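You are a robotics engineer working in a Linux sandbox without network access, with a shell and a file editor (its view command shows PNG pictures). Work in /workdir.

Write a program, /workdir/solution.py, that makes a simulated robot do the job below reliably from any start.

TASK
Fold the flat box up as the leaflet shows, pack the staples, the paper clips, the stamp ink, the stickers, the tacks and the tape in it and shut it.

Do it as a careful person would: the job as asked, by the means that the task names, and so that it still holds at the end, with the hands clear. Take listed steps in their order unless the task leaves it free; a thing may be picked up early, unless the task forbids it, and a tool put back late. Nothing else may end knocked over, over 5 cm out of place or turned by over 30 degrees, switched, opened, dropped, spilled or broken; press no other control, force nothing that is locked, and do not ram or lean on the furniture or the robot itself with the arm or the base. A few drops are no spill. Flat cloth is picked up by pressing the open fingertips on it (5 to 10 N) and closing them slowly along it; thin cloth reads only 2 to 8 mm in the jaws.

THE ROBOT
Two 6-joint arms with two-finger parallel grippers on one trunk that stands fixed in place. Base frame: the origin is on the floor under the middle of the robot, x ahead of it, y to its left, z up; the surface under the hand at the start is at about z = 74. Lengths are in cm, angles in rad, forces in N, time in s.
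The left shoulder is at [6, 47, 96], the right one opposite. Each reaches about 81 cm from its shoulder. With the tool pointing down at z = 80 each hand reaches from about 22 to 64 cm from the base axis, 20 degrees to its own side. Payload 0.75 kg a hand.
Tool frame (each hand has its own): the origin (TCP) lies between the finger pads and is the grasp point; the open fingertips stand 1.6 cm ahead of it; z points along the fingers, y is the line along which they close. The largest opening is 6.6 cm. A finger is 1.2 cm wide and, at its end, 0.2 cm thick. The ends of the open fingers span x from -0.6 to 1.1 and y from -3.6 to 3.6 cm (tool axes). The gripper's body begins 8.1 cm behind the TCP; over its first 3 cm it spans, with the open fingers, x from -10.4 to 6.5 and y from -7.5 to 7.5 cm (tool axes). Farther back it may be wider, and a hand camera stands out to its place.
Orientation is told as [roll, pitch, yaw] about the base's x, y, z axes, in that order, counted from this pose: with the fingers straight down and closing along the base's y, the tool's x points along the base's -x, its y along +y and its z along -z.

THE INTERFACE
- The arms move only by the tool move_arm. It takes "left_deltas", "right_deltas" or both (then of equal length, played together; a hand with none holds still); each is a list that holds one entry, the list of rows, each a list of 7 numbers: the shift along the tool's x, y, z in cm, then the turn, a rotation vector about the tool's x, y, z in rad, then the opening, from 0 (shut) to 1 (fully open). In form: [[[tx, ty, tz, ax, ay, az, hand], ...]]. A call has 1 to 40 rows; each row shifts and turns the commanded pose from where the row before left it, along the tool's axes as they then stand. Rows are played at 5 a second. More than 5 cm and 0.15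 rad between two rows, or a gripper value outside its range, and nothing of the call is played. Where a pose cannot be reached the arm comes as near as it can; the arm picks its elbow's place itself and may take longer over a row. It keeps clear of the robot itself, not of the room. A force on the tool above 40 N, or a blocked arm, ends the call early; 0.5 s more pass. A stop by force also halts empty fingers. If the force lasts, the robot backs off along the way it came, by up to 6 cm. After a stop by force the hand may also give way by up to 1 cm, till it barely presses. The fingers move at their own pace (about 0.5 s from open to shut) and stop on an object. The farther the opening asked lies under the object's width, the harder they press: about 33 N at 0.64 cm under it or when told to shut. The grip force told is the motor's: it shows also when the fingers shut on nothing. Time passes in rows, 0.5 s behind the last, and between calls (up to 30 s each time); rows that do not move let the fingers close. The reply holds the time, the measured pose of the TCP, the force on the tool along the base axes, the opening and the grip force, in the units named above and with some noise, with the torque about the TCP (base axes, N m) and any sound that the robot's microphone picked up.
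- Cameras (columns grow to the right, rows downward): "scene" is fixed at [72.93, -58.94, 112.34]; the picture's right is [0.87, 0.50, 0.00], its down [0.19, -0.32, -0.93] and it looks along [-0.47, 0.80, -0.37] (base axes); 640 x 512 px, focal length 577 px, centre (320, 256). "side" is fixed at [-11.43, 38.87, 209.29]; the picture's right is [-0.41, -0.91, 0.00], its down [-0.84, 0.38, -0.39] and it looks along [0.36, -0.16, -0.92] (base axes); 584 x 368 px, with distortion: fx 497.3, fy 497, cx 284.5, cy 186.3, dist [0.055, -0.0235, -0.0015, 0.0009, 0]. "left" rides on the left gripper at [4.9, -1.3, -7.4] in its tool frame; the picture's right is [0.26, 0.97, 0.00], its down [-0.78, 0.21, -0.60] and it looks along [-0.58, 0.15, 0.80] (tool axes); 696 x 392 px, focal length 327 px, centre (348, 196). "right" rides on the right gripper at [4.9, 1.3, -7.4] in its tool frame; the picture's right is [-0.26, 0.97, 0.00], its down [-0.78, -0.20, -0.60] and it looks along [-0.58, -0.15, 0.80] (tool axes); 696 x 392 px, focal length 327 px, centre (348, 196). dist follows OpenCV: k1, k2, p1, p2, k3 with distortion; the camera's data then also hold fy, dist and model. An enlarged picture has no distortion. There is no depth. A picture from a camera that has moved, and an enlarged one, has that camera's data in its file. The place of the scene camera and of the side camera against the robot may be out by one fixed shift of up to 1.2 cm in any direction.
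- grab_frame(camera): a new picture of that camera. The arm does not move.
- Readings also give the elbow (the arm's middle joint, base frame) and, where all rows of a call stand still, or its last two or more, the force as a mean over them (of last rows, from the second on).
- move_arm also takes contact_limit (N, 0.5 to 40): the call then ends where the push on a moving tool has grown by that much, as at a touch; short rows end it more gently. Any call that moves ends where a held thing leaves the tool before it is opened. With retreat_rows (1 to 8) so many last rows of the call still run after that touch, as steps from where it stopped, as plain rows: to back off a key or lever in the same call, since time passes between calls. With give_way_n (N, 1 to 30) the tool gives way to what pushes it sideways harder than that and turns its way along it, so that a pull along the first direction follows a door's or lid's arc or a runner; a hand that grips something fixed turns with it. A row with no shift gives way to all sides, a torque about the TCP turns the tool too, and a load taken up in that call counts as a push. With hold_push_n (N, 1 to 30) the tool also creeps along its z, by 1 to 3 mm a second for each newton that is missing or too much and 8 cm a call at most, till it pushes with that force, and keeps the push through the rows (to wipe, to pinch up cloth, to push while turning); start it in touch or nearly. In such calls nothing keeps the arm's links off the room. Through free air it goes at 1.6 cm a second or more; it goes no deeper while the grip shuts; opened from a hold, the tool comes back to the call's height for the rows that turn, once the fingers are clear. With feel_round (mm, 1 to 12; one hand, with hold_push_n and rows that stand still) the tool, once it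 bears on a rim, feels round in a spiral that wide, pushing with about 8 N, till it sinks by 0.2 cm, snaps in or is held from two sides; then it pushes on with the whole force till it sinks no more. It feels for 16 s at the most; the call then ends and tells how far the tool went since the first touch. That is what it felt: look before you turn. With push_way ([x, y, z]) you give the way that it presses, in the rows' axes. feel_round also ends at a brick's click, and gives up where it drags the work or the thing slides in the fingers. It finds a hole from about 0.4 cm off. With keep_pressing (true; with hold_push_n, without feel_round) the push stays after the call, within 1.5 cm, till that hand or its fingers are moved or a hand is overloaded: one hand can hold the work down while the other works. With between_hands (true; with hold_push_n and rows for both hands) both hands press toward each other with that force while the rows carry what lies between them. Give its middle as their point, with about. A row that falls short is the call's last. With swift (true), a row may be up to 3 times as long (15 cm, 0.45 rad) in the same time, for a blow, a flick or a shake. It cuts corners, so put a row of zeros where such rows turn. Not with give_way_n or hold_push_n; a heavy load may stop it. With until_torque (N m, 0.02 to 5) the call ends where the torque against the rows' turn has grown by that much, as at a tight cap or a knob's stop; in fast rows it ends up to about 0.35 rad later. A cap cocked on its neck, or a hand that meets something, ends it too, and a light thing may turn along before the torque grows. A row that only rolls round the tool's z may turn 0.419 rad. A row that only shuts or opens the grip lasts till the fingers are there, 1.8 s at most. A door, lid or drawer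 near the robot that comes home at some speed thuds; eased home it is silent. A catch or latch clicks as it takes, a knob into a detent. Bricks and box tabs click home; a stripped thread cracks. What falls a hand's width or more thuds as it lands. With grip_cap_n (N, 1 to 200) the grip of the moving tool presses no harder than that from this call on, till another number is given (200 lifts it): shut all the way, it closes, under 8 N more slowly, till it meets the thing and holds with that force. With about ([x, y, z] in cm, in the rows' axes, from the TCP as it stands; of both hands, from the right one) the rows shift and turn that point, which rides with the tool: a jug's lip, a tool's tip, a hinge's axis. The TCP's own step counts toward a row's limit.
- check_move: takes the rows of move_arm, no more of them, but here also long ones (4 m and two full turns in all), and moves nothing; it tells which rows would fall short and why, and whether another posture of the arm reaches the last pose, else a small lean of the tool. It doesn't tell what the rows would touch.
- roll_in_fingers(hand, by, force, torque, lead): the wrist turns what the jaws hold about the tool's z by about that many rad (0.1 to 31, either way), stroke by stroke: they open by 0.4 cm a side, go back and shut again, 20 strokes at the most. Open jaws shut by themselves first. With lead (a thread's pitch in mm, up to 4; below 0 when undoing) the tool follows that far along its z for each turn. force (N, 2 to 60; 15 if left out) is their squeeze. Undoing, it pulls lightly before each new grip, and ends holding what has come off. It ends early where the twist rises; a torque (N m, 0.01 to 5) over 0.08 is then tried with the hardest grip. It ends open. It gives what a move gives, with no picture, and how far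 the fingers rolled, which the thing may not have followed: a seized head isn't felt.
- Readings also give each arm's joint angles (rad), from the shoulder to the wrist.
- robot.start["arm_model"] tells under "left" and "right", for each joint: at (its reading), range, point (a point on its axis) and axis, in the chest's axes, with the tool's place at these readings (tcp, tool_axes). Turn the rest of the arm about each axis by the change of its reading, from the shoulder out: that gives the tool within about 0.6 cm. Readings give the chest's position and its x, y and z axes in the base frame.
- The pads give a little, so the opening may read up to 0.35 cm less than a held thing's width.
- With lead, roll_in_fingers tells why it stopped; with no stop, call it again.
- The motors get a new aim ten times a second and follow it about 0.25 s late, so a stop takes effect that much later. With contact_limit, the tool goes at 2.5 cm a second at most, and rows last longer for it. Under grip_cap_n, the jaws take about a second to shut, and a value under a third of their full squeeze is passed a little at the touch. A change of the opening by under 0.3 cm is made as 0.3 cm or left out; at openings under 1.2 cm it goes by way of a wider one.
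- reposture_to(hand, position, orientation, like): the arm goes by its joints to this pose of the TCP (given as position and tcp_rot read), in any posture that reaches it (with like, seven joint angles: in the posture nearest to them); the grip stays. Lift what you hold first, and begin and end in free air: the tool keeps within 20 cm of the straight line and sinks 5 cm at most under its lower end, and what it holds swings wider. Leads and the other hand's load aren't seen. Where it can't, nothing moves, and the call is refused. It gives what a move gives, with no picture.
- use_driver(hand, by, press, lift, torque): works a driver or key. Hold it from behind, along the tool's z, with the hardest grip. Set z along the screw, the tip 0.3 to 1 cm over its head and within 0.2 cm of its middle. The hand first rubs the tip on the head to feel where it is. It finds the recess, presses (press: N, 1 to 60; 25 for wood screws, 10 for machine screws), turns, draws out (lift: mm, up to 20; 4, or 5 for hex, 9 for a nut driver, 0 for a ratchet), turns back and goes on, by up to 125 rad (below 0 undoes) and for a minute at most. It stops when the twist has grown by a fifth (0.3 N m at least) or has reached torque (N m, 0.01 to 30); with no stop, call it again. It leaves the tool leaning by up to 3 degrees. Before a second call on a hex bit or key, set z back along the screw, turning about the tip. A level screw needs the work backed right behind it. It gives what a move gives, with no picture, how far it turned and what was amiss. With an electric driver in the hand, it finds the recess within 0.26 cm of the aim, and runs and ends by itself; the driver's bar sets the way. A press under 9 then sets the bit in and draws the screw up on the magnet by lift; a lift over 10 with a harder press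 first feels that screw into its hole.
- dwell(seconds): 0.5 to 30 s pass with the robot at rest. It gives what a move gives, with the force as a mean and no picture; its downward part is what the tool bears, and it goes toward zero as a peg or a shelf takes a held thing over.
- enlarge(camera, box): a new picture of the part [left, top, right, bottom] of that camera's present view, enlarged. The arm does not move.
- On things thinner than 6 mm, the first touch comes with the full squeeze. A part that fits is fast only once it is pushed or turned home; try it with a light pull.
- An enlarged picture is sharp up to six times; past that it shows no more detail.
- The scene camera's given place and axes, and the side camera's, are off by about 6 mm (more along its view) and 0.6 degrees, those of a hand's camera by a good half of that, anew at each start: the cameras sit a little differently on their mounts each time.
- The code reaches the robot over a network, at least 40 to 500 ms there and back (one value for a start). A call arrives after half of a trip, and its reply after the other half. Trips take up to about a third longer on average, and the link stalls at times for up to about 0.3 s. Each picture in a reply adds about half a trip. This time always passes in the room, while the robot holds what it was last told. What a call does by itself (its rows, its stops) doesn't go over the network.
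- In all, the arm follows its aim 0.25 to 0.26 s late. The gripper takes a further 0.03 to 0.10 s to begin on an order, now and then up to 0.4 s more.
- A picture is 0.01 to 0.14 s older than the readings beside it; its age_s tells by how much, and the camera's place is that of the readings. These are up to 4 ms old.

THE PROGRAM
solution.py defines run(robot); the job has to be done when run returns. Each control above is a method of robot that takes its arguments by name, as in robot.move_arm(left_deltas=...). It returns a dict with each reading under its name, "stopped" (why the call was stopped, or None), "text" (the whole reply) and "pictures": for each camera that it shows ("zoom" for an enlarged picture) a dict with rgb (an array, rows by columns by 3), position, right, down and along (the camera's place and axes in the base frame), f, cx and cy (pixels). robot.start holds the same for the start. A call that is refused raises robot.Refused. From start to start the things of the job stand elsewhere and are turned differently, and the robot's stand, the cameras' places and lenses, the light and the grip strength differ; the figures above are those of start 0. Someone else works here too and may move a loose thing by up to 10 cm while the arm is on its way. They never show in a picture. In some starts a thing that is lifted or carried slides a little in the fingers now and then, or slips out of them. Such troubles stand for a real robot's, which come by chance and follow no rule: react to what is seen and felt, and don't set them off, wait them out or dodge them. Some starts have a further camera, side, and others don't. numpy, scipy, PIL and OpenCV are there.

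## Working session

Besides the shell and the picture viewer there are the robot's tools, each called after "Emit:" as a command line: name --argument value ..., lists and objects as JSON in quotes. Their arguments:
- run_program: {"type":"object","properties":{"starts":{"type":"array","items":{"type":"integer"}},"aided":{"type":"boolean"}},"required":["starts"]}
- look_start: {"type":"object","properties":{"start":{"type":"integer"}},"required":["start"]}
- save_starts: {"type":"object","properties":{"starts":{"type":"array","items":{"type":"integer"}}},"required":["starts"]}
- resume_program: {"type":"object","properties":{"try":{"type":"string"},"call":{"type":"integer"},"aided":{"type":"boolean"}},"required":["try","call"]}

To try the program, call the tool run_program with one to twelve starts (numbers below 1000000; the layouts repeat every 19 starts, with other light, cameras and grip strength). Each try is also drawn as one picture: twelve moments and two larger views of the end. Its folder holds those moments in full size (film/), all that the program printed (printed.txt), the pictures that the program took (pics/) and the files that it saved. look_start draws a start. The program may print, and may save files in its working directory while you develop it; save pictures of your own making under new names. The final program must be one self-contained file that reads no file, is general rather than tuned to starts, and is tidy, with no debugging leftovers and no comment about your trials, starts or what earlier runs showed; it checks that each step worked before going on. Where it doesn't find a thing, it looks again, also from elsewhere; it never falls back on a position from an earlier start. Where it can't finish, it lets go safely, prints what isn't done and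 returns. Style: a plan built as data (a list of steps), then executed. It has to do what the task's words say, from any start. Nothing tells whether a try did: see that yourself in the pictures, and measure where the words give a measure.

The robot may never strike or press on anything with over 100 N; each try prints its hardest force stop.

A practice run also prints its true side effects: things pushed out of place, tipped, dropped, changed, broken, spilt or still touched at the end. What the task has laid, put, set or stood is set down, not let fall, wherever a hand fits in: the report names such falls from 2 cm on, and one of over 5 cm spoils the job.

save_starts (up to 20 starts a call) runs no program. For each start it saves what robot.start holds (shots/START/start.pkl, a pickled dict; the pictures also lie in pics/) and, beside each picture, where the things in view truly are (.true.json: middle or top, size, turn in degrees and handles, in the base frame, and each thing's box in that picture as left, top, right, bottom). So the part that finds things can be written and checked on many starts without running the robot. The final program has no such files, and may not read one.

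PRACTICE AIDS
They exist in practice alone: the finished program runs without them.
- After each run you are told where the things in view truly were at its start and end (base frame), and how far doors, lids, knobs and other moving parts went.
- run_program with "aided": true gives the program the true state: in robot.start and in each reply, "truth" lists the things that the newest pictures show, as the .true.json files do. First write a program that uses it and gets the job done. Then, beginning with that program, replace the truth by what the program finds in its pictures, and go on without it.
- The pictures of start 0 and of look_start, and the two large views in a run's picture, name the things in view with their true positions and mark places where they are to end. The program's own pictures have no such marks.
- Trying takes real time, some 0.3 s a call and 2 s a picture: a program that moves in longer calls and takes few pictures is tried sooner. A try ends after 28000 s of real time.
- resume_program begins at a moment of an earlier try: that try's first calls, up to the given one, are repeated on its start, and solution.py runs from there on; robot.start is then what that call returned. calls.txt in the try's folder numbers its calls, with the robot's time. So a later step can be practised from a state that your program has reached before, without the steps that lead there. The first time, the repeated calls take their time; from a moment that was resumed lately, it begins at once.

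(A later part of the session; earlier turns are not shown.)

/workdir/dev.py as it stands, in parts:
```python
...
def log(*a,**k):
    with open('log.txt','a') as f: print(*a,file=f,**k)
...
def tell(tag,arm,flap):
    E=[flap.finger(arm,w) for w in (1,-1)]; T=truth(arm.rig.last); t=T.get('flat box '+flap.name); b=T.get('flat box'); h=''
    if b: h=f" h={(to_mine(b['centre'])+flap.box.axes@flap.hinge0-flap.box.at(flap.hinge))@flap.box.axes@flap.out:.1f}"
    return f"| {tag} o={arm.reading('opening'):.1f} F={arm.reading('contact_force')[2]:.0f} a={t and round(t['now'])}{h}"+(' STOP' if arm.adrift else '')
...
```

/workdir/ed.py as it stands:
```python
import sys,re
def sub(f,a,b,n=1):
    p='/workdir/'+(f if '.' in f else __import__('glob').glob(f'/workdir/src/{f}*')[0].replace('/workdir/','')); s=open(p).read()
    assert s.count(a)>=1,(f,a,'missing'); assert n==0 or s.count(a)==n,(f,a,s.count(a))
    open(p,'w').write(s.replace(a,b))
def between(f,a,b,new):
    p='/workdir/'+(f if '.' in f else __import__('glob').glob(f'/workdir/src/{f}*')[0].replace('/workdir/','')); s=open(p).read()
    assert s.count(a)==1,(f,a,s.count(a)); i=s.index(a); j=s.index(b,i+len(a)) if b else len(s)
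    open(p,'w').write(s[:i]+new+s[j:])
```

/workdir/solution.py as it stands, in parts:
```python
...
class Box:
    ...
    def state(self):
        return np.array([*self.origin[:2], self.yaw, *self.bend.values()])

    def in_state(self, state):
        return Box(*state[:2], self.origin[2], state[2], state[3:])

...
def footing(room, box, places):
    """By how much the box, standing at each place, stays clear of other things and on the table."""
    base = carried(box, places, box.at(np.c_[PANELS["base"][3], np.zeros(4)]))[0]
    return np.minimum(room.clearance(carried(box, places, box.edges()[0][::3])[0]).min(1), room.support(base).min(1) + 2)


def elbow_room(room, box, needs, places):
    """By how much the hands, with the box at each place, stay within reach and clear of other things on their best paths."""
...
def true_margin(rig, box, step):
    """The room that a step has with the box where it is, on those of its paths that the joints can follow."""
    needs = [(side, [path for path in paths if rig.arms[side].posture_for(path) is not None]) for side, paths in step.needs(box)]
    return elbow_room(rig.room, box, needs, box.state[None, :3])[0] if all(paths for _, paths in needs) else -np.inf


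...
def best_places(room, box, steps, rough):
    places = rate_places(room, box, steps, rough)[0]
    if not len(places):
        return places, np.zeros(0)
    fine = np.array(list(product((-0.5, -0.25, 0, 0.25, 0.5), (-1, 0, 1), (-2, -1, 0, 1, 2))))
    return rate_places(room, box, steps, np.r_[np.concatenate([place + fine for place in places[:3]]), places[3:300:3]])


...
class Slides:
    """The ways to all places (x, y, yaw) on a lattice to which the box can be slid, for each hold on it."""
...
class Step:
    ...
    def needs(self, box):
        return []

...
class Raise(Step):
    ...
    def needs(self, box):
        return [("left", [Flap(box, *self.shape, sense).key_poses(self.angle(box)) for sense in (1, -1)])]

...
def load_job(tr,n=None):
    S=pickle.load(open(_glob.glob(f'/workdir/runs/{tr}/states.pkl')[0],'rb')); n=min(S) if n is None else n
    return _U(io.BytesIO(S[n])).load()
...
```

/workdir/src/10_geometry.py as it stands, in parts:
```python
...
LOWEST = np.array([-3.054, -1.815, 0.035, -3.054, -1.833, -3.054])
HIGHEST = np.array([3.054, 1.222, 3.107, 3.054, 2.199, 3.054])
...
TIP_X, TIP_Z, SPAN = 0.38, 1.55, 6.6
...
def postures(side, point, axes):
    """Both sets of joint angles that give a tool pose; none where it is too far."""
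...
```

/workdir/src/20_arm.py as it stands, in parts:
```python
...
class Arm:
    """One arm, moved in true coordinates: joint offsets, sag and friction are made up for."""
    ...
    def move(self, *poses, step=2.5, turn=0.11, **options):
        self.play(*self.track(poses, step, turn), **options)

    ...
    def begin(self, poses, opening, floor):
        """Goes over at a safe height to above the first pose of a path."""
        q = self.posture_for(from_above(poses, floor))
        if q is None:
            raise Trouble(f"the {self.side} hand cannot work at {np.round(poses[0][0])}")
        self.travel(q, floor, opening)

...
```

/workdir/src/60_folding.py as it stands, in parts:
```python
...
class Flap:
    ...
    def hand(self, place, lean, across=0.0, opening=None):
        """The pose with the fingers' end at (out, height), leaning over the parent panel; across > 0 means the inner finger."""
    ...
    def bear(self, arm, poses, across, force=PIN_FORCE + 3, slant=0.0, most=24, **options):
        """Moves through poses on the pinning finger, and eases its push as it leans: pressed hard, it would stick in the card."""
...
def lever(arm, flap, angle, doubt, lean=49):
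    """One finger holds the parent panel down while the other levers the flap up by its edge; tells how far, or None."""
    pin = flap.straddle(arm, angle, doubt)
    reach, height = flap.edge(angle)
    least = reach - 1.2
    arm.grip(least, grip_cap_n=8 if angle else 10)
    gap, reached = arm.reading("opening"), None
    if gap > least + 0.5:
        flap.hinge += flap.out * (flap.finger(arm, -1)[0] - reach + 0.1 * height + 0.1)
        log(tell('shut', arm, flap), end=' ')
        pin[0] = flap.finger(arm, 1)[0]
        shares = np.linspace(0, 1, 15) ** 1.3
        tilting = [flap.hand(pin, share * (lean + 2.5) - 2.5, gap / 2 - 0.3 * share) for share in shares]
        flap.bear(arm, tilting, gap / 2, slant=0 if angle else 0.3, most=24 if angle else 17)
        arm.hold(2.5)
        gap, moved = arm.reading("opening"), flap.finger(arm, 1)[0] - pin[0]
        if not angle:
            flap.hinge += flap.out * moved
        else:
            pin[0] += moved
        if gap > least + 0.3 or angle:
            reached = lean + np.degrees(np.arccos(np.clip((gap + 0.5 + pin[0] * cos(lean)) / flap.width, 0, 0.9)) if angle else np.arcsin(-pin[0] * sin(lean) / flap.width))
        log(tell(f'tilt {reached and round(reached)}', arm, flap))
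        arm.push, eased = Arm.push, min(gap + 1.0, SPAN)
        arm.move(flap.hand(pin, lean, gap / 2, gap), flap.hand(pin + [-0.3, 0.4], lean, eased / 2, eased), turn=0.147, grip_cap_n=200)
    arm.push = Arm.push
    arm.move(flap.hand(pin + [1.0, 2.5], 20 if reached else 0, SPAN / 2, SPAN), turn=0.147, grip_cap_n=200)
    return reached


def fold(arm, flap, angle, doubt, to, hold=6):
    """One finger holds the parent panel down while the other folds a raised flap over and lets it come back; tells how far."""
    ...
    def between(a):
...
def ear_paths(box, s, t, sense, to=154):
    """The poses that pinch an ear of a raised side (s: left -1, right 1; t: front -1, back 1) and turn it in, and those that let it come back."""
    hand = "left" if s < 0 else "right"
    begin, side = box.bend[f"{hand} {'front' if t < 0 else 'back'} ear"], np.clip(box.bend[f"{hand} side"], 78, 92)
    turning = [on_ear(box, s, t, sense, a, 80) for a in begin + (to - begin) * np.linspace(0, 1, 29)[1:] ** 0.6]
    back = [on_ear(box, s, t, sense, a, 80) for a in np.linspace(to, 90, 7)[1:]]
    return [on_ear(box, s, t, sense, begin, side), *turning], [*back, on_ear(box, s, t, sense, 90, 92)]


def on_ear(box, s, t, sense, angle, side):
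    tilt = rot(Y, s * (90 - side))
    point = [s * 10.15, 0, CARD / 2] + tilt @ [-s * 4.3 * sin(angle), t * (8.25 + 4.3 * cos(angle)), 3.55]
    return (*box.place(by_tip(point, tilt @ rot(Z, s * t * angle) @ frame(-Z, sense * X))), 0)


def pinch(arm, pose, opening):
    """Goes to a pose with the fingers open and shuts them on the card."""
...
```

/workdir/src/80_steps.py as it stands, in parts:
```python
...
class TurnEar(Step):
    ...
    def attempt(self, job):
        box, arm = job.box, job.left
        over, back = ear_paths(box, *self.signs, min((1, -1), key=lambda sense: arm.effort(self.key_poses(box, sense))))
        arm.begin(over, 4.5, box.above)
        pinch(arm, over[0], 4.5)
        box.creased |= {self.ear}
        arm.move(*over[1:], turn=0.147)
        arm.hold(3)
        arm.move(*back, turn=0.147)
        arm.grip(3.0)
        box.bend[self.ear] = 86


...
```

```bash
cd /workdir; cat > tmp/t7.py <<'E'
import sys; sys.path[:0]=['/workdir']
from solution import *
job,plan,i,K,T=load_job('116_start7',309)
box=job.box; box.bend['left front ear']=-37; print(box.state[:3],box.bend,job.room.leaflet[0])
rig=job.rig; st=plan[i]
for b in (0,-15,-25,-37):
    box.bend['left front ear']=b
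    print('ear',b,'here',true_margin(rig,box,st),'foot',footing(rig.room,box,box.state[None,:3]))
    S=Slides(rig.left,box); print(len(S.reached))
    P,M=best_places(rig.room,box,plan[i:],S.reached); print(P[:3],M[:3])
    print([round(float(true_margin(rig,box.in_state(np.r_[p,box.state[3:]]),st)),1) for p in P[:150:10]])
    for p in P[:1]:
        bb=box.in_state(np.r_[p,box.state[3:]])
        for path in st.needs(bb)[0][1]:
            print(elbow_room(rig.room,bb,[('left',[path])],bb.state[None,:3]),[np.round(q,2) for q in postures('left',*path[0][:2])],[np.round(q,2) for q in postures('left',*path[-2][:2])])
print(LOWEST,HIGHEST)
E
python3 tmp/t7.py; sed -n 75,189p src/10_geometry.py
```

```text
[ 40.15  44.23 -33.84] {'front wall': np.float64(0.0), 'wall top': np.float64(0.0), 'inner wall': np.float64(0.0), 'back wall': np.float64(0.0), 'lid': np.float64(0.0), 'lid flap': np.float64(0.0), 'left side': np.float64(87.18460163777621), 'left lid wing': np.float64(0.0), 'left front ear': -37, 'left back ear': np.float64(-34.76844785626977), 'right side': np.float64(85.65887614081929), 'right lid wing': np.float64(0.0), 'right front ear': np.float64(-26.380449566683044), 'right back ear': np.float64(-27.314288745855304)} [49.12 16.44 74.  ]
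ear 0 here -1.3474804667730353 foot [1.17]
664
[[ 42.4   47.23 -32.84]
 [ 42.15  47.23 -31.84]
 [ 42.4   47.23 -33.84]] [1.54 1.46 1.44]
[0.9, 0.2, 0.3, 0.3, 1.2, 0.1, 0.2, 0.3, 1.1, 0.7, 1.5, 0.0, 0.4, 0.0, 0.5]
[0.85] [array([ 0.22,  0.02,  2.65,  0.04,  0.43, -1.96]), array([ 0.22,  0.02,  2.65, -3.1 , -0.43,  1.18])] [array([-0.14,  0.1 ,  2.51,  0.29,  0.41,  0.09]), array([-0.14,  0.1 ,  2.51, -2.85, -0.41, -3.06])]
[1.62] [array([0.19, 0.02, 2.64, 0.04, 0.44, 1.14]), array([ 0.19,  0.02,  2.64, -3.1 , -0.44, -2.  ])] [array([-0.13,  0.09,  2.54,  0.3 ,  0.4 , -3.05]), array([-0.13,  0.09,  2.54, -2.85, -0.4 ,  0.09])]
ear -15 here -3.158609727065805 foot [1.17]
572
[[ 41.9   48.23 -22.84]
 [ 41.65  47.23 -20.84]
 [ 41.65  48.23 -20.84]] [1.26 1.28 1.28]
[0.3, 0.2, 0.1, 0.2, -0.1, 0.7, 0.4, -0.1, -0.1, -0.2, 0.4, 0.5, -0.8, -0.1, -0.6]
[0.29] [array([ 0.28,  0.02,  2.65,  0.01,  0.42, -1.96]), array([ 0.28,  0.02,  2.65, -3.13, -0.42,  1.18])] [array([-0.09,  0.08,  2.55,  0.23,  0.37,  0.35]), array([-0.09,  0.08,  2.55, -2.91, -0.37, -2.79])]
[1.26] [array([0.25, 0.02, 2.64, 0.02, 0.43, 1.14]), array([ 0.25,  0.02,  2.64, -3.12, -0.43, -2.  ])] [array([-0.07,  0.07,  2.57,  0.23,  0.36, -2.77]), array([-0.07,  0.07,  2.57, -2.91, -0.36,  0.37])]
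ear -25 here -3.9239943186472885 foot [1.17]
516
[[ 42.4   48.23 -24.84]
 [ 42.15  48.23 -21.84]
 [ 42.15  47.23 -22.84]] [1.02 1.07 0.97]
[-0.8, -0.3, -1.4, -1.0, -1.2, -1.2, -1.1, -1.1, -1.3, -0.7, -2.0, -1.3, -0.0, -1.9, -0.0]
[-0.78] [array([ 0.23,  0.  ,  2.67,  0.02,  0.42, -2.23]), array([ 0.23,  0.  ,  2.67, -3.12, -0.42,  0.91])] [array([-0.11,  0.09,  2.53,  0.24,  0.38,  0.29]), array([-0.11,  0.09,  2.53, -2.9 , -0.38, -2.85])]
[1.02] [array([0.2 , 0.01, 2.66, 0.03, 0.42, 0.88]), array([ 0.2 ,  0.01,  2.66, -3.11, -0.42, -2.26])] [array([-0.09,  0.08,  2.55,  0.24,  0.37, -2.84]), array([-0.09,  0.08,  2.55, -2.9 , -0.37,  0.3 ])]
ear -37 here -4.056725798027699 foot [1.17]
440
[[ 42.65  48.23 -24.84]
 [ 42.65  48.23 -22.84]
 [ 42.65  48.23 -25.84]] [0.83 0.83 0.76]
[-2.3, -2.8, -2.6, -2.1, -2.1, -2.6, -2.8, -3.0, -2.7, -2.7, -2.9, -2.5, -3.6, -3.2, -3.4]
[-2.3] [array([ 0.19, -0.  ,  2.69,  0.03,  0.41, -2.48]), array([ 0.19, -0.  ,  2.69, -3.11, -0.41,  0.66])] [array([-0.11,  0.1 ,  2.52,  0.24,  0.38,  0.29]), array([-0.11,  0.1 ,  2.52, -2.9 , -0.38, -2.85])]
[0.83] [array([0.17, 0.01, 2.67, 0.03, 0.42, 0.63]), array([ 0.17,  0.01,  2.67, -3.11, -0.42, -2.51])] [array([-0.09,  0.09,  2.54,  0.24,  0.37, -2.84]), array([-0.09,  0.09,  2.54, -2.9 , -0.37,  0.3 ])]
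[-3.05 -1.81  0.04 -3.05 -1.83 -3.05] [3.05 1.22 3.11 3.05 2.2  3.05]
HANDED = {"left": -1, "right": 1}
UPPER_ARM, FOREARM, HAND, CROOK = 30.594, 30.0, 19.97, 0.1974
LOWEST = np.array([-3.054, -1.815, 0.035, -3.054, -1.833, -3.054])
HIGHEST = np.array([3.054, 1.222, 3.107, 3.054, 2.199, 3.054])
FLANGE = np.array([[0.0, 0.0, 1.0], [0.0, 1.0, 0.0], [-1.0, 0.0, 0.0]])
STIFFNESS = np.array([50.0, 300.0, 170.0, 40.0, 100.0, 10.0])
TIP_X, TIP_Z, SPAN = 0.38, 1.55, 6.6


def links(side, q):
    """Tool point, tool axes, elbow and wrist at the joint angles q."""
    s = HANDED[side]
    axes = spin(Z * s * q[0]) @ spin(Y * q[1])
    elbow = SHOULDER[side] + axes @ [6.0, 0.0, 30.0]
    axes = axes @ spin(Y * (q[2] - np.pi / 2))
    wrist = elbow + axes[:, 0] * FOREARM
    axes = axes @ spin(X * s * q[3]) @ spin(Y * q[4]) @ spin(X * s * q[5]) @ FLANGE
    return wrist + HAND * axes[:, 2], axes, elbow, wrist


def forward(side, q):
    return links(side, q)[:2]


def tip_jacobian(side, q, across):
    """How a finger's end, so far off the tool's middle, moves with each joint."""
    def end(angles):
        point, axes = forward(side, angles)
        return point + axes @ [TIP_X, across, TIP_Z]

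    return np.column_stack([(end(q + step) - end(q)) / 1e-4 for step in np.eye(6) * 1e-4])


def postures(side, point, axes):
    """Both sets of joint angles that give a tool pose; none where it is too far."""
    s = HANDED[side]
    w = point - HAND * axes[:, 2] - SHOULDER[side]
    far = np.linalg.norm(w)
    if not 5 < far < UPPER_ARM + FOREARM - 0.02:
        return []
    waist = np.arctan2(w[1], w[0])
    lift = np.arccos(w[2] / far) - np.arccos((UPPER_ARM ** 2 + far ** 2 - FOREARM ** 2) / (2 * UPPER_ARM * far))
    bend = np.pi - np.arccos((UPPER_ARM ** 2 + FOREARM ** 2 - far ** 2) / (2 * UPPER_ARM * FOREARM))
    m = (spin(Z * waist) @ spin(Y * (lift + bend - np.pi / 2))).T @ axes @ FLANGE.T
    pitch = np.arccos(np.clip(m[0, 0], -1, 1))
    return [np.array([s * waist, lift - CROOK, bend + CROOK, s * np.arctan2(k * m[1, 0], -k * m[2, 0]),
                      k * pitch, s * np.arctan2(k * m[0, 1], k * m[0, 2])]) for k in (1, -1)]


def nearest_posture(side, point, axes, like):
    found = postures(side, point, axes)
    return min(found, key=lambda q: np.abs(q - like).sum()) if found else None


def eased_posture(side, point, axes, like):
    """The posture next to the one before; where the wrist is nearly straight, the hand leans aside rather than whirl."""
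    q = nearest_posture(side, point, axes, like)
    if q is None or abs(q[4]) > 0.2:
        return q

    def misfit(x):
        there, turned = forward(side, x)
        return np.r_[there - point + (turned - axes)[:, 2] * TIP_Z, turn_of(axes.T @ turned) * [30, 1, 10]]

    x, free = like.copy(), np.eye(6)[[0, 1, 2, 4, 5]]
    for _ in range(3):
        now = misfit(x)
        slope = np.column_stack([(misfit(x + 1e-4 * way) - now) / 1e-4 for way in free])
        x -= np.linalg.lstsq(slope, now, rcond=1e-4)[0] @ free
    return x if np.linalg.norm(misfit(x)) < 0.04 else q


def within_limits(q, margin=0.0):
    return q is not None and bool(np.all(q > LOWEST + margin) and np.all(q < HIGHEST - margin))


def leeway(side, points, axes):
    """By about how many cm each of many tool poses lies within the arm's reach."""
    w = points - HAND * axes[..., 2] - SHOULDER[side]
    far = np.linalg.norm(w, axis=-1)
    span = np.clip(far, 5, UPPER_ARM + FOREARM - 0.02)
    lift = np.arccos(w[..., 2] / far) - np.arccos((UPPER_ARM ** 2 + span ** 2 - FOREARM ** 2) / (2 * UPPER_ARM * span))
    slope = lift + np.pi / 2 - np.arccos((UPPER_ARM ** 2 + FOREARM ** 2 - span ** 2) / (2 * UPPER_ARM * FOREARM))
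    waist = np.arctan2(w[..., 1], w[..., 0])
    forearm = np.stack([np.cos(waist) * np.cos(slope), np.sin(waist) * np.cos(slope), -np.sin(slope)], -1)
    pitch = np.arccos(np.clip((forearm * axes[..., 2]).sum(-1), -1, 1))
    return np.minimum.reduce([(UPPER_ARM + FOREARM - 1 - far) * 0.6, (HIGHEST[1] - 0.1 - lift + CROOK) * 12, (HIGHEST[4] - 0.1 - pitch) * 20])


def by_tip(point, axes, across=0.0):
    """Tool pose that puts the fingers' end, so far off the middle, at a point."""
    return np.asarray(point, float) - axes @ [TIP_X, across, TIP_Z], axes


def backed(pose, by):
    """A pose drawn back along the fingers."""
    return (pose[0] - by * pose[1][:, 2], *pose[1:])


def from_above(poses, height):
    return [(np.r_[poses[0][0][:2], max(height, poses[0][0][2])], *poses[0][1:]), *poses]


BODY = np.array([(x, y, z) for z in (-8.1, -12.0)
                 for x, y in ((0, 7.5), (0, -7.5), (6, 0), (4, 4.5), (4, -4.5), (-5, 5), (-5, -5), (-10.4, 0))]
                + [(x, y, -HAND) for x, y in product((2, -2), repeat=2)])


def hull(pose):
    """The outermost points of the hand in a pose (point, axes[, opening])."""
    half = (pose[2] if len(pose) > 2 else SPAN) / 2
    fingers = [(TIP_X, k * (half + out), z) for k in (1, -1) for out, z in ((0.2, TIP_Z), (1.4, -0.8), (2.6, -3.2))]
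    return pose[0] + np.r_[fingers, BODY] @ pose[1].T
```

```bash
cd /workdir; cat > e_.py <<'E'
from ed import *
between('60',"        arm.push, eased = Arm.push, min(gap + 1.0, SPAN)","    return reached\n\n\ndef fold",'''        returning = [flap.hand(pin, a, wide / 2, wide) for a, wide in np.linspace((lean, gap), (15, SPAN), 6)[1:]]
        flap.bear(arm, returning, gap / 2, 12)
        log(tell('back', arm, flap))
    arm.push = Arm.push
    arm.move(flap.hand(pin + [0.8, 2.5], 10, SPAN / 2, SPAN), turn=0.147, grip_cap_n=200)
''')
sub('60',"""        log(tell(f'tilt {reached and round(reached)}', arm, flap))""","""        log(tell(f'tilt {reached and round(reached)}', arm, flap), end=' ')""")
sub('60',"""tells how far, or None.\"\"\"""","""tells how far, or None.
    The hand comes back upright before it lifts: a leaning finger that has pressed on the card takes it along.\"\"\"""")
sub('60',"""    turning = [on_ear(""","""    begin = max(begin, 0.45 * begin)
    turning = [on_ear(""")
sub('80',"""        arm.begin(over, 4.5, box.above)
        pinch(arm, over[0], 4.5)""","""        wide = SPAN if box.bend[self.ear] < 30 else 4.5
        arm.begin(over, wide, box.above)
        pinch(arm, over[0], wide)""")
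E
python3 e_.py; sed -n '/^def lever/,/^def fold/p' src/60_folding.py | tail -16; d=runs/116_start14; cut -c1-400 $d/log.txt | grep -v '^\s*$' | sed -n '/front wall\/0/,$p' | grep -v 'lid wing\|lid flap/' | sed 's/{[^}]*}//g'
```

```text
        if not angle:
            flap.hinge += flap.out * moved
        else:
            pin[0] += moved
        if gap > least + 0.3 or angle:
            reached = lean + np.degrees(np.arccos(np.clip((gap + 0.5 + pin[0] * cos(lean)) / flap.width, 0, 0.9)) if angle else np.arcsin(-pin[0] * sin(lean) / flap.width))
        log(tell(f'tilt {reached and round(reached)}', arm, flap), end=' ')
        returning = [flap.hand(pin, a, wide / 2, wide) for a, wide in np.linspace((lean, gap), (15, SPAN), 6)[1:]]
        flap.bear(arm, returning, gap / 2, 12)
        log(tell('back', arm, flap))
    arm.push = Arm.push
    arm.move(flap.hand(pin + [0.8, 2.5], 10, SPAN / 2, SPAN), turn=0.147, grip_cap_n=200)
    return reached


def fold(arm, flap, angle, doubt, to, hold=6):
#352 front wall/0 36.4,61.0,-11 FW=0(-0) WT=0(3) IW=21(21) 
  slide [ 36.42  60.98 -11.27] -> [30.67 26.98 -7.27] margin -inf -> 1.0
.
#363 front wall/0 30.8,27.1,-7 err=0.1,0.3,0.6 FW=0(0) WT=0(3) IW=21(21) 
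   under -19.3,0.6 F=-11,6 o=0.0 db=-0.0,-0.4,0 IW=21 LBE=84 RBE=82 LS=90 RS=88 
   half -16.1,6.4 F=-1,-4 o=0.0 db=-0.0,-0.4,0 IW=35 WT=11 FW=24 LFE=86 
   up -6.8,9.6 F=-6,1 o=0.0 db=-0.0,-0.4,0 FW=87 LFE=89 ..
#383 front wall/1 31.0,26.9,-7 err=0.3,0.3,0.3 FW=46(45) WT=4(4) IW=18(22)  @383 
#383 crease top of/0 31.0,26.9,-7 err=0.3,0.3,0.3 FW=46(45) WT=4(4) IW=18(22) 
   hold -11.8,3.6 F=1,5 o=0.4  WT=8 IW=20 FW=50 RFE=85 
   held -12.7,2.5 F=0,6 o=0.3 db=-0.3,0.7,0 WT=99 FW=24 
   off -11.1,10.7 F=0,-1 o=3.0 db=-0.2,-0.4,0 WT=56 FW=40 LFE=86 ...
#407 crease top of/1 31.0,26.7,-6 FW=40(40) WT=59(56) IW=16(17)  @407 
#407 roll inner wall/0 31.0,26.7,-6 FW=40(40) WT=59(56) IW=16(17) 
  slide [30.97 26.7  -6.36] -> [36.47 16.7   4.64] margin -4.3 -> 0.9
.
#418 roll inner wall/0 36.8,16.4,5 err=0.2,0.3,0.4 FW=40(40) WT=57(56) IW=16(17) <<#434 stopped in row 5 (right hand): the held thing left the tool>>   
   over -6.8,3.5 F=-2,7 o=3.5 db=-0.4,0.5,0 LFE=90 WT=91 FW=89 IW=32  
   beside -7.3,4.8 F=-3,-1 o=3.3  RFE=91 
   pinched -8.4,0.7 F=0,1 o=0.8 db=-0.6,-0.1,0 IW=110 WT=70  
   low -8.4,0.8 F=2,1 o=0.8 db=-0.6,-0.1,1 IW=105 WT=76 <<#459 heard: click, click>> 
   lean -8.4,1.7 F=-1,8 o=1.0 db=-0.6,-0.1,3 IW=100 WT=80 ..
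#467 roll inner wall/1 35.5,17.6,5 FW=90(90) WT=97(79) IW=95(100)  @467 
#467 click inner wall's/0 35.5,17.6,5  @467 .
  slide [35.88 17.47  5.9 ] -> [ 36.38  45.47 -11.1 ] margin -4.0 -> 3.3
.
..
..
..
...
..
...
...
...
...
#661 pack staples/0 34.2,40.8,-10 good=[ 40.4 -18.1  74.4] 43  e=[0.9 0.2] -3 [ 0.93S ] <<#682 stopped in row 1 (right hand): the force on the tool passed its limit at 47 N >> 
  !! TROUBLE the right hand was stopped on its way
 [ 0.86S ] 
#688 pack staples/1 34.2,40.8,-10 good=[33.3 -2.2 74.4] 135  e=[ 0.6 -0.1] -3 [ 0.88S ] [ 0.88S ]  [ 0.97S ] 
#720 pack staples/2 34.2,40.8,-10 good=[28.8  7.6 74. ] 4  e=[0.2 0.3] -0 [ 0.94S ] [ 0.97S ] 
#740 pack staples/3 34.2,40.8,-10 good=[39.2 37.1 74.3] 171  e=[0.  0.1] -0  @740 ..
#744 pack paper clips/0 34.1,40.9,-10 good=[ 47.4 -12.   74.4] 36  e=[1.2 0.5] -3 [ 0.94S ] [ 0.89 ] 
  !! TROUBLE the thing is not between the fingers as it was seen
[ 0.86 ] [ 0.83 ] [ 0.89S ] 
#769 pack paper clips/1 34.1,40.9,-10 good=[ 48.5 -11.2  74.4] 38  e=[1.  0.1] -0 [ 0.91S ] [ 0.94S ] 
#790 pack paper clips/2 34.1,40.9,-10 good=[28.5  6.6 74. ] 90  e=[0.2 0.1] -2 [ 0.91S ] [ 0.95S ] 
#815 pack paper clips/3 34.1,40.9,-10 good=[28.3 39.5 74.3] 171  e=[0.  0.1] -2  @815 ..
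#819 pack stamp ink/0 34.1,40.9,-10 good=[ 35.  -12.6  74.4] 43  e=[ 0.5 -0.3] -2 [ 0.91S ] [ 0.94S ] 
#843 pack stamp ink/1 34.1,40.9,-10 RFE=80(90) good=[28.4  6.6 74. ] 90  e=[-0.   0.1] -1 [ 0.95S ] [ 0.94S ] 
#859 pack stamp ink/2 34.1,40.9,-10 RFE=80(90) good=[34.4 44.3 74.3] 169  e=[ 0.1 -0. ] -2  @859 ..
#863 pack stickers/0 34.1,40.9,-10 good=[42.2 -6.3 74.4] 39  e=[1.  0.2] -2 [ 0.90S ] [ 0.93S ] 
#888 pack stickers/1 34.1,40.9,-10 RFE=80(90) good=[39.6 42.4 74.3] 169  e=[ 0.1 -0. ] 88  @888 ..[ 0.91S ] 
#895 pack tacks/0 34.1,40.9,-10 RFE=80(90) good=[30.1 -6.8 74.4] 45  e=[ 0.7 -0.3] -3 [ 0.90S ] [ 0.83 ] 
#921 pack tacks/1 34.1,40.9,-10 RFE=80(90) good=[28.8 44.9 74.6] 170  e=[-0.5  0.1] -1  @921 ..
#925 pack tape/0 34.1,41.0,-10 good=[36.7  0.1 74.4] 19  e=[0.6 0.4] -16 [ 0.91S ] [ 0.95S ] 
#948 pack tape/1 34.1,41.0,-10 RFE=80(90) good=[33.5 39.  74.3] 0  e=[-0.   0.1] 83  @948 ...
#954 stand back wall/0 34.2,40.9,-10 BW=0(0) LID=0(-0) 
  slide [34.2  40.89 -9.79] -> [35.2  22.89 12.21] margin -inf -> 1.5
..
#967 stand back wall/0 35.3,23.1,12 BW=0(0) LID=0(-0) 
   lifted 20.4,16.2 F=0,-1 o=3.5  RW=97 FLAP=65 ...
#999 stand back wall/1 35.3,22.8,11 BW=38(41) LID=19(15)  @999 
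#999 shut lid/0 35.3,22.8,11 BW=38(41) LID=19(15) 
  slide [35.29 22.78 11.27] -> [31.79 22.78 -6.73] margin 0.4 -> 2.9
...
#1014 shut lid/0 31.7,22.5,-6 BW=37(40) LID=19(14) 
   over 5.5,6.2 F=8,6 o=6.6 db=0.0,-0.6,0 BW=90 LID=64 RBE=90 
   ready -9.4,12.0 F=2,-2 o=0.0  LBE=90 
   home 5.8,3.4 F=-0,10 o=6.6  LID=94 FLAP=86 
   off 29.2,5.4 F=-1,1 o=6.6  LW=98 ..
#1059 shut lid/1 31.7,21.0,-7 err=0.4,0.2,0.5 BW=87(88) LID=94(94) RBE=80(90) 
ALL DONE
t 1875.4
```

```bash
cd /workdir; sed -n '/^class Pack/,/^class StandLid/p' src/80_steps.py; sed -n '/^def /,$p' src/70_goods.py | sed -n '/^def grips\|^def taking\|^def packing\|^def take\|^def putting\|^def put/,$p'; for s in 0 9; do d=runs/116_start$s; cut -c1-400 $d/log.txt | grep -v '^\s*$' | grep 'pack\|TROUB\|stopped' | sed 's/{[^}]*}//g;s/\/[0-9] [0-9.,-]* / /'|cut -c1-230; done
```

```text
class Pack(Step):
    """Sets one of the goods in the box; what the left hand cannot reach, the right one first brings nearer."""

    tries = 8

    def __init__(self, good):
        self.name, self.good = f"pack the {good}", good

    def needs(self, box):
        slot = box.at(*GOODS[self.good][2], CARD)
        return [("left", [from_above([grasp(slot, box.yaw + turn, 0, 5)], box.above) for turn in (0, 180)])]

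    def spot(self, job, view):
        """Notes the goods that a picture shows; tells whether it is now sure where this step's own is."""
        seen = {name: spot_good(job.room, job.box, view, name) for name in GOODS}
        for name, good in seen.items():
            known = job.goods.get(name)
            if good and (good.sure or not known or np.linalg.norm(good.place - known.place) > 2.5):
                job.goods[name] = good
        log('[',seen[self.good] and f'{seen[self.good].fit:.2f}'+'S'*seen[self.good].sure,']',end=' ')
        if not seen[self.good]:
            job.goods.pop(self.good, None)
        return self.good in job.goods and job.goods[self.good].sure

    @staticmethod
    def look_at(job, place, earlier):
        """A picture of a place, as steeply from above as can be, and not from where an earlier one was taken."""
        arm = job.left if np.linalg.norm((place - SHOULDER["left"])[:2]) < 56 else job.right
        job.other(arm).park(job.above)

        def cost(q):
            eye = arm.camera(q - arm.offset)[0]
            return 0.15 * np.abs(q - arm.goal).max() - 4 * unit(eye - place)[2] + sum(np.linalg.norm(eye - view.point) < 7 for view in earlier)

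        return look_from(arm, min(stations(arm, [place], (22, 28, 34), job.above), key=cost, default=arm.goal), job.above)

    def look(self, job):
        if not self.touched:
            inspect(job.left, job.box, ["base"])
            if self.good in job.goods and job.goods[self.good].sure and not self.done(job):
                return
        tray, box, views = job.room.tray[0], job.box.origin, []
        around = [job.goods[self.good].place] if self.good in job.goods else []
        around += [tray, tray - 8 * X, tray + 8 * X, (box + tray) / 2, box, tray - 14 * Y, box + 16 * X, box - 14 * X, box + 20 * Y]
        while len(views) < 14 and (around or self.good in job.goods):
            views.append(self.look_at(job, job.goods[self.good].place if self.good in job.goods else around.pop(0), views))
            if self.spot(job, views[-1]):
                return
        raise Trouble(f"the {self.good} cannot be found")

    def done(self, job):
        return job.goods[self.good].inside(job.box)

    def attempt(self, job):
        for _ in range(3):
            good, others = job.goods[self.good], [good for good in job.goods.values() if good.name != self.good]
            direct = packing(job.rig, job.box, good, others)
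            arm = job.left if direct else job.right
            taking, putting, width = direct or handing(job.rig, job.box, good, others)
            above = (*backed((taking[0] + 2 * taking[1][:, 0], taking[1]), 5.5), SPAN)
            job.other(arm).park(job.above)
            arm.begin([above, taking], SPAN, job.above)
            arm.move(above)
            arm.settle()
            if not self.spot(job, arm.picture()):
                return
            seen = job.goods[self.good]
            if not seen.differs(good):
                turn = rot(Z, seen.turned_from(good))
                taking = seen.place + turn @ (taking[0] - good.place), turn @ taking[1], taking[2]
                take(arm, taking, width)
                seen.move_with(taking, putting)
                put(arm, putting, width, job.above if direct else TABLE + 8)
                return


class StandLid(Step):
def takings(rig, arm, good, others, leans, turns=(0, 180)):
    """The ways in which an arm can take a thing, the best first: (worth, pose, turn, lean, width)."""
    found = []
    for turn, lean in product(range(0, 360, 45) if good.name == "tape" else turns, leans):
        width = good.size[1 if turn % 180 == 0 else 0]
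        for spare in (2.4, 1.4):
            pose = grasp(good.place, good.yaw + turn, lean, min(width + spare, SPAN))
            hand = hull(pose)
            free = min([other.clearance(hand).min() for other in others] + [rig.room.clearance(hand, False).min(), 1])
            reach = leeway(arm.side, *pose[:2])
            if free > -0.3 and reach > 0 and arm.posture_for([backed(pose, 6), pose]) is not None:
                found.append((min(reach, 3) + 4 * free + spare - abs(lean) / 12 - width + good.size[1] - arm.effort([pose]) / 2, pose, turn, lean, width))
    return sorted(found, key=lambda item: -item[0])


def free_slot(box, good, others):
    """The place in the box nearest to a thing's own at which it and the fingers are clear of what is in there."""
    wanted, half = np.array(GOODS[good.name][2]), good.size[:2] / 2
    around = np.array(list(product((-1, -0.5, 0, 0.5, 1), repeat=2)))
    outline = np.r_[np.c_[around * (half + 0.1), np.ones(25)], [(0, k * (half[1] + 0.9), 1) for k in (1, -1)]]
    slots = [slot for slot in wanted + np.array(list(product(np.arange(-12, 12.1, 0.5), np.arange(-7, 7.1, 0.5))))
             if np.all(np.abs(slot - [0, 0.2]) + half < [8.4, 5.2])]
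    slots.sort(key=lambda slot: np.linalg.norm(slot - wanted))
    return box.at(*next((slot for slot in slots if all(other.clearance(box.at(outline + [*slot, 0])).min() > 0 for other in others)), wanted), CARD)


def packing(rig, box, good, others):
    """The poses in which the left hand takes a thing and sets it in the box, and its width; None if it is out of reach."""
    slot = free_slot(box, good, others)
    square = good.size[0] == good.size[1]
    found = []
    for worth, pose, _, lean, width in takings(rig, rig.left, good, others, (0, 10, -10, 20, -20), range(0, 360, 90 if square else 180))[:24]:
        for turn in (0, 180):
            putting = grasp(slot, box.yaw + turn, lean, width)
            found.append((worth - rig.left.effort(from_above([putting], box.above)), pose, putting, width))
    worth, *best = max(found, key=lambda item: item[0], default=[-np.inf])
    return best if worth > -np.inf else None


def handing(rig, box, good, others):
    """The poses in which the right hand brings a thing within the left one's reach, and its width."""
    room = rig.room
    spots = np.array([(x, y, TABLE) for x in np.arange(20, 50, 1.5) for y in np.arange(-16, 26, 1.5)])
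    off = room.off_tray(spots)
    spots[off < 0, 2] += TRAY_FLOOR
    edges = box.edges()[0]
    free = np.minimum.reduce([np.abs(off) - 3.6, room.support(spots) - 1, np.linalg.norm(spots[:, None, :2] - edges[:, :2], axis=2).min(1) - 7,
                              np.abs((spots - box.origin) @ box.axes)[:, :2].max(1) - 15, *[other.clearance(spots) - 4 for other in others]])
    spots, free = spots[free > 0], free[free > 0]

    def margin(side, yaw, lean):
        pose = grasp(np.zeros(3), yaw, lean, SPAN)
        return np.minimum(leeway(side, spots + pose[0], pose[1]), room.clearance(spots[:, None] + hull(pose), False).min(1))

    found = []
    for worth, pose, turn, lean, width in takings(rig, rig.right, good, others, (0, 15, -15, 30, -30, 45, -45), (0, 90, 180, 270)):
        for yaw in range(0, 360, 45):
            left = np.max([margin("left", yaw - turn + k, tilt) - abs(tilt) / 15 for k in (0, 180) for tilt in (0, 20, -20)], 0)
            least = np.minimum(left, margin("right", yaw, lean))
            score = worth + 2 * np.minimum(least, 3) + np.minimum(free, 1.5) - 20 * (least < 0.3)
            if len(spots):
                found.append((score.max(), pose, grasp(spots[score.argmax()], yaw, lean, width), width))
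    for _, pose, putting, width in sorted(found, key=lambda item: -item[0]):
        if rig.right.posture_for(from_above([putting], TABLE + 8)) is not None:
            return pose, putting, width
    raise Trouble("neither hand can bring the thing to the box")


def take(arm, pose, width):
    arm.move(backed(pose, 3.5))
    arm.settle()
    arm.move(pose, step=1.0)
    arm.grip(0, grip_cap_n=20)
    if abs(arm.reading("opening") + 0.1 - width) > 0.45:
        arm.grip(pose[2])
        raise Trouble("the thing is not between the fingers as it was seen")
    arm.carrying = True
    arm.rise(pose[0][2] + 3)


def put(arm, pose, width, floor):
    arm.begin([pose], None, floor)
    arm.move((pose[0] + Z, pose[1]))
    if arm.reading("opening") < width - 0.8:
        raise Trouble("the thing has slipped out of the fingers")
    arm.settle()
    arm.move(pose[:2], step=0.4)
    arm.carrying = False
    arm.grip(width + 0.9)
    arm.move(backed(pose[:2], 4))


   beside -7.6,4.6 F=-3,-2 o=3.3   <<#411 stopped in row 4 (right hand): the held thing left the tool>>   
  !! TROUBLE the right hand was stopped on its way
#657 pack staples good=[36.5 -4.5 74.4] 68  e=[0.2 0.2] -0 [ 0.86S ] [ 0.86S ] [ 0.92S ] 
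#687 pack staples good=[43.7 13.8 74.3] 4  e=[-0.  -0.3] -1 [ 0.78 ] [ 0.93S ] 
#708 pack staples good=[42.2 13.9 74.3] 4  e=[-0.1 -0.4] -0  @708 ...
#714 pack paper clips good=[ 32.1 -13.2  74.4] 58  e=[-0.4 -0.6] -3 [ 0.92S ] [ 0.96S ] 
#733 pack paper clips good=[27.2 -1.1 74. ] 2  e=[-0.1 -0.1] -0 [ 0.97S ] [ 0.98S ] 
#757 pack paper clips good=[31.3 14.5 74.3] 2  e=[ 0.2 -0.1] -1  @757 ..
#761 pack stamp ink good=[43.8 -7.9 74.4] 66  e=[0.4 0.2] -1 [ 0.95S ] [ 0.97S ] 
#786 pack stamp ink good=[26.9 -1.  74. ] 0  e=[-0.2  0. ] -1 [ 0.97S ] [ 0.97S ] 
#807 pack stamp ink good=[36.2 19.7 74.3] 2  e=[ 0.2 -0.1] -1  @807 ..
#811 pack stickers good=[ 39.5 -16.6  74.4] 154  e=[-0.1 -0.6] -89 [ 0.95S ] [ 0.96S ] 
#837 pack stickers good=[27.4 -1.3 74. ] 0  e=[-0.3 -0.1] 89 [ None ] [ None ] [ 0.84 ] [ 0.95S ] 
#851 pack stickers good=[24.4 -7.7 74. ] 0  e=[ 0.2 -0. ] 89 [ 0.93S ] [ 0.96S ] 
#875 pack stickers good=[42.2 19.3 74.3] 4  e=[ 0.1 -0. ] 90  @875 ..
#879 pack tacks err=0.1,-0.3,-0.8 good=[ 50.6 -11.5  74.4] 69  e=[0.2 0.1] -1 [ 0.96S ] [ 0.97S ] 
#904 pack tacks err=0.1,-0.3,-0.8 good=[27.  -0.9 74. ] 135  e=[-0.1 -0. ] 0 [ 0.97S ] [ 0.96S ] 
#929 pack tacks err=0.1,-0.3,-1.0 good=[30.5 19.6 74.3] 2  e=[ 0.2 -0.1] -1  @929 ..
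#933 pack tape good=[ 46.6 -19.5  74.4] 8  e=[ 0.1 -0.1] -54 [ 0.96S ] [ 0.95S ] 
#958 pack tape good=[27.1 -1.1 74. ] 11  e=[-0.2 -0. ] -88 [ 0.96S ] [ 0.80 ] 
#977 pack tape good=[36.9 14.4 74.2] 25  e=[ 0.  -0.1] -65  @977 ..
#187 right side RS=49(53) | dz 0.0 o=6.6 F=19 a=53 h=-0.0 14 22 <<#197 stopped in row 2 (left hand): the held thing left the tool>>   24 | over 154 o=1.7 F=24 a=144 h=-0.1 STOP | held o=1.3 F=26 a=154 h=-0.3 STOP 21 | back o=5.1 F
#255 left side LS=54(57) | dz -0.0 o=6.5 F=23 a=57 h=0.3 26 28 <<#263 stopped in row 2 (left hand): the held thing left the tool>>   32 | over 154 o=1.8 F=32 a=146 h=0.3 STOP <<#265 stopped (left hand): the force on the tool passe
#449 roll inner wall FW=36(35) WT=48(54) IW=23(16) <<#465 stopped in row 3 (right hand): the held thing left the tool>>   
#670 pack staples good=[33.7 -6.2 74.4] 135  e=[0.1 0.2] 2 [ 0.89S ] [ 0.90S ] 
#694 pack staples good=[40.3 41.1 74.3] 176  e=[0.1 0.3] 4  @694 ..
#698 pack paper clips err=0.1,0.3,0.3 good=[ 39.4 -12.9  74.4] 128  e=[0.1 0.1] 2 [ 0.94S ] [ 0.96S ] 
#724 pack paper clips err=0.1,0.3,0.5 good=[27.5  1.7 74. ] 135  e=[-0.   0.2] 0 [ 0.97S ] [ 0.97S ] 
#748 pack paper clips err=0.1,0.3,0.3 good=[30.5 42.9 74.3] 174  e=[0.1 0.2] 1  @748 [0.87 0.15].
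#752 pack stamp ink good=[39.6 -1.1 74.4] 133  e=[0.2 0.1] 1 [ 0.98S ] [ 0.92S ] 
#777 pack stamp ink good=[36.8 47.8 74.3] 172  e=[0.3 0.2] 0  @777 [0.88 0.16].
#781 pack stickers err=0.2,0.3,0.0 good=[45.5 -7.7 74.4] 39  e=[0.3 0.1] -89 [ None ] [ 0.93S ] 
#791 pack stickers err=0.2,0.3,0.2 good=[45.2 -7.8 74.4] 38  e=[0.1 0. ] 90 [ None ] [ 0.93S ] 
#800 pack stickers err=0.2,0.3,0.2 good=[45.3 -7.8 74.4] 38  e=[ 0.1 -0. ] 90 [ None ] [ 0.94S ] 
#809 pack stickers err=0.2,0.3,0.2 good=[45.2 -7.8 74.4] 39  e=[0.1 0. ] -89 [ 0.95S ] [ None ] [ None ] [ None ] [ 0.82 ] [ 0.98S ] 
#843 pack stickers err=0.2,0.3,0.3 good=[27.8  1.9 74. ] 47  e=[0.1 0. ] -88 [ 0.96S ] [ 0.97S ] 
#864 pack stickers err=0.2,0.3,0.1 good=[42.3 46.5 74.3] 172  e=[0.3 0.1] -88  @864 ..
#868 pack tacks err=0.2,0.3,-0.2 good=[45.5  4.2 74.4] 135  e=[0.2 0.3] 0 [ 0.96S ] [ 0.96S ] 
#890 pack tacks err=0.2,0.3,0.0 good=[30.9 48.2 74.3] 174  e=[0.3 0. ] 1  @890 ..
#894 pack tape err=0.1,0.3,-0.2 good=[51.5 -2.9 74.4] 34  e=[ 0.4 -0.2] 87 [ 0.97S ] [ 0.96S ] 
#917 pack tape err=0.1,0.3,-0.2 good=[32.   7.9 74. ] 34  e=[0.1 0.1] 75 [ 0.96S ] [ 0.98S ] 
#940 pack tape err=0.1,0.3,-0.2 good=[36.2 42.5 74.3] 6  e=[0.3 0.2] 51  @940 ..
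```

```bash
cd /workdir; grep -h '#187 right side\|#255 left side' runs/116_start9/log.txt | cut -c1-700; grep -A3 '#167\|#164 right side' runs/116_start18/log.txt | cut -c1-800 | head -3; grep -A3 'beside -7.6' runs/116_start0/log.txt | cut -c1-600; grep -ho '{drift[^}]*}' runs/116*/log.txt | tr '\n' ' '; sed -n '/^676 /,/^686 /p' runs/116_start14/calls.txt | tr '\n' ';'; sed -n '/^class RollInnerWall/,/^class Pack/p' src/80_steps.py
```

```text
#187 right side/3 34.2,30.3,6 RS=49(53) | dz 0.0 o=6.6 F=19 a=53 h=-0.0 14 22 <<#197 stopped in row 2 (left hand): the held thing left the tool>> {left read-aim [ 2.11 -0.71  2.38] F [1.6, 0.0, 5.4]} {right read-aim [-0.19 -0.08 -0.39] F [0.6, 0.1, -0.5]} 24 | over 154 o=1.7 F=24 a=144 h=-0.1 STOP | held o=1.3 F=26 a=154 h=-0.3 STOP 21 | back o=5.1 F=21 a=90 h=-0.5 STOP
#255 left side/2 42.3,65.5,-35 LS=54(57) | dz -0.0 o=6.5 F=23 a=57 h=0.3 26 28 <<#263 stopped in row 2 (left hand): the held thing left the tool>> {left read-aim [-0.97  1.27  2.  ] F [-2.0, -1.0, 2.9]} {right read-aim [-0.13 -0.   -0.39] F [0.0, -0.6, 0.4]} 32 | over 154 o=1.8 F=32 a=146 h=0.3 STOP <<#265 stopped (left hand): the force on the tool passed its limit at 43 N >> | held o=1.8 F=1 a=146 h=0.3 STOP -0 | back o=5.4 F=-0 a=84 h=0.4 STOP
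#164 right side/2 41.9,35.4,-10 err=0.7,0.0,-0.6 RS=35(31) | dz 0.1 o=6.6 F=16 a=30 h=-1.0 14 21 <<#175 stopped in row 3 (left hand): the held thing left the tool>> {left read-aim [ 2.2  -0.41  2.72] F [0.5, 0.2, 1.1]} {right read-aim [-0.38  0.04 -0.57] F [-0.7, 0.9, 0.3]} <<#176 stopped in row 1 (left hand): the held thing left the tool>> {left read-aim [ 2.24 -0.36  2.74] F [-0.1, -0.5, 0.2]} {right read-aim [-0.3  -0.02 -0.54] F [0.5, -0.5, -0.6]} 19 | over 145 o=1.2 F=19 a=139 h=-1.1 STOP | held o=1.1 F=23 a=143 h=-1.1 STOP 7 | back o=5.3 F=7 a=85 h=-1.3 STOP
{drift left [ 0.    0.41 -0.3 ]} ..
#186 right side/3 40.6,35.6,-11 err=0.6,-0.1,-0.6 RS=82(85) | dz 0.0 o=6.4 F=24 a=85 h=-0.6 23 26 | over 159 o=3.1 F=26 a=150 h=-0.6 | held o=3.1 F=22 a=155 h=-0.6 20 | back o=6.2 F=20 a=92 h=-0.8
   beside -7.6,4.6 F=-3,-2 o=3.3   <<#411 stopped in row 4 (right hand): the held thing left the tool>> {left read-aim [-0.22 -0.09 -0.55] F [-0.9, 1.3, 3.4]} {right read-aim [ 0.3  -0.57 -0.98] F [0.3, -1.2, 1.2]} 
   pinched -8.4,0.6 F=0,6 o=0.8  IW=109 WT=71 <<#419 right hand out of reach, : row 10 (row 10: the arm can't take that pose from this posture; short by 1.8 cm and 0.087 rad)>> 
  !! TROUBLE the right hand was stopped on its way
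{drift right [-0.31 -0.03  0.25]} {drift left [ 0.15  0.03 -0.  ]} ..
{drift right [-0.31 -0.03  0.25]} {drift left [ 0.15  0.03 -0.  ]} {drift left [-0.41 -0.02 -0.31]} {drift right [ 0.28 -0.23 -0.12]} {drift left [-0.09  0.18 -0.29]} {drift right [-0.36  0.07 -0.1 ]} {drift left [-0.21 -0.06 -0.11]} {drift left [-0.29  0.3  -0.37]} {drift right [0.01 0.16 0.02]} {drift right [-0.27  0.02 -1.09]} {drift left [ 0.11  0.23 -0.2 ]} {drift left [ 0.    0.41 -0.3 ]} {drift left [-0.22  0.32 -0.4 ]} {drift right [-0.2  -0.12  0.1 ]} {drift left [-0.28  0.35 -0.59]} {drift left [0.   0.62 2.06]} {drift right [-0.29  0.11 -0.21]} {drift left [-0.13  0.01 -0.23]} {drift right [0.01 0.27 0.41]} 676 1257.9 s move_arm;677 1259.3 s move_arm;678 1260.3 s move_arm;679 1261.3 s move_arm;680 1262.2 s move_arm;681 1263.6 s move_arm;682 1264.6 s move_arm;683 1265.7 s move_arm;684 1267.1 s move_arm;685 1271.9 s move_arm;686 1272.9 s reposture_to;class RollInnerWall(RaiseFrontWall):
    """The left hand holds the box down while the right one rolls the inner wall over the ears; then the left one presses it shut."""

    name = "roll the inner wall over the ears"

    def needs(self, box):
        return [("left", [[on_floor(box, 0, 3.5, -X)]]), ("right", [roll_path(box)[::5]]), ("left", [wipe_path(box)[1::4]])]

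    def done(self, job):
        return job.rig.clicks > 0 and job.box.bend["front wall"] > 75

    def attempt(self, job):
        box, left, right = job.box, job.left, job.right
        roll = roll_path(box)
        job.rig.box=box #dev
        self.hold_box(job)
        right.begin(roll, roll[0][2], box.above)
        right.move(roll[0])
        right.settle()
        right.insist(roll[1:], step=1.5)
        before = right.pose()[0]
        left.rise(TABLE + 10)
        say('over',right,box) #dev
        box.origin += (right.pose()[0] - before) * [1, 1, 0]
        wipe = wipe_path(box)
        left.begin(wipe, wipe[0][2], TABLE + 10)
        left.move(wipe[0])
        left.settle()
        left.move(*wipe[1:3], step=0.7)
        say('beside',left,box) #dev
        left.insist(wipe[3:4], step=0.4)
        right.move(backed(roll[-1], 8))
        left.insist([*wipe[4:], wipe[-1]], step=0.4)
        left.grip(0)
        box.origin += box.axes[:, 1] * ((left.pose()[0] - box.at(0, -8.35, 0)) @ box.axes[:, 1])
        say('pinched',left,box) #dev
        right.park(box.above)
        for u, lean in SEATS:
            if job.rig.clicks < 2 and 0.5 < left.reading("opening") < 1.6:
                left.grip(1.5)
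                seat_tabs(left, box, u, lean)
        left.grip(4)
        box.bend.update(zip(self.PANELS, (90, 85, 95) if job.rig.clicks else (50, 45, 55)))


class ClickTabs(Step):
    name = "click the inner wall's tabs home"

    def needs(self, box):
        return [("left", [[astride_front(box, u, -8.35, 0.8, 3, lean) for u, lean in SEATS[:3]]])]

    def look(self, job):
        if self.tried and not self.done(job):
            inspect(job.left, job.box, ["front wall"], ["front wall"])

    def done(self, job):
        return job.rig.clicks >= 2

    def attempt(self, job):
        box, arm, (u, lean) = job.box, job.left, SEATS[self.tried]
        arm.begin([astride_front(box, u, -8.35, 0.8, 0)], 3.5, box.above)
        seat_tabs(arm, box, u, lean)
        arm.grip(3.5)


class Pack(Step):
```

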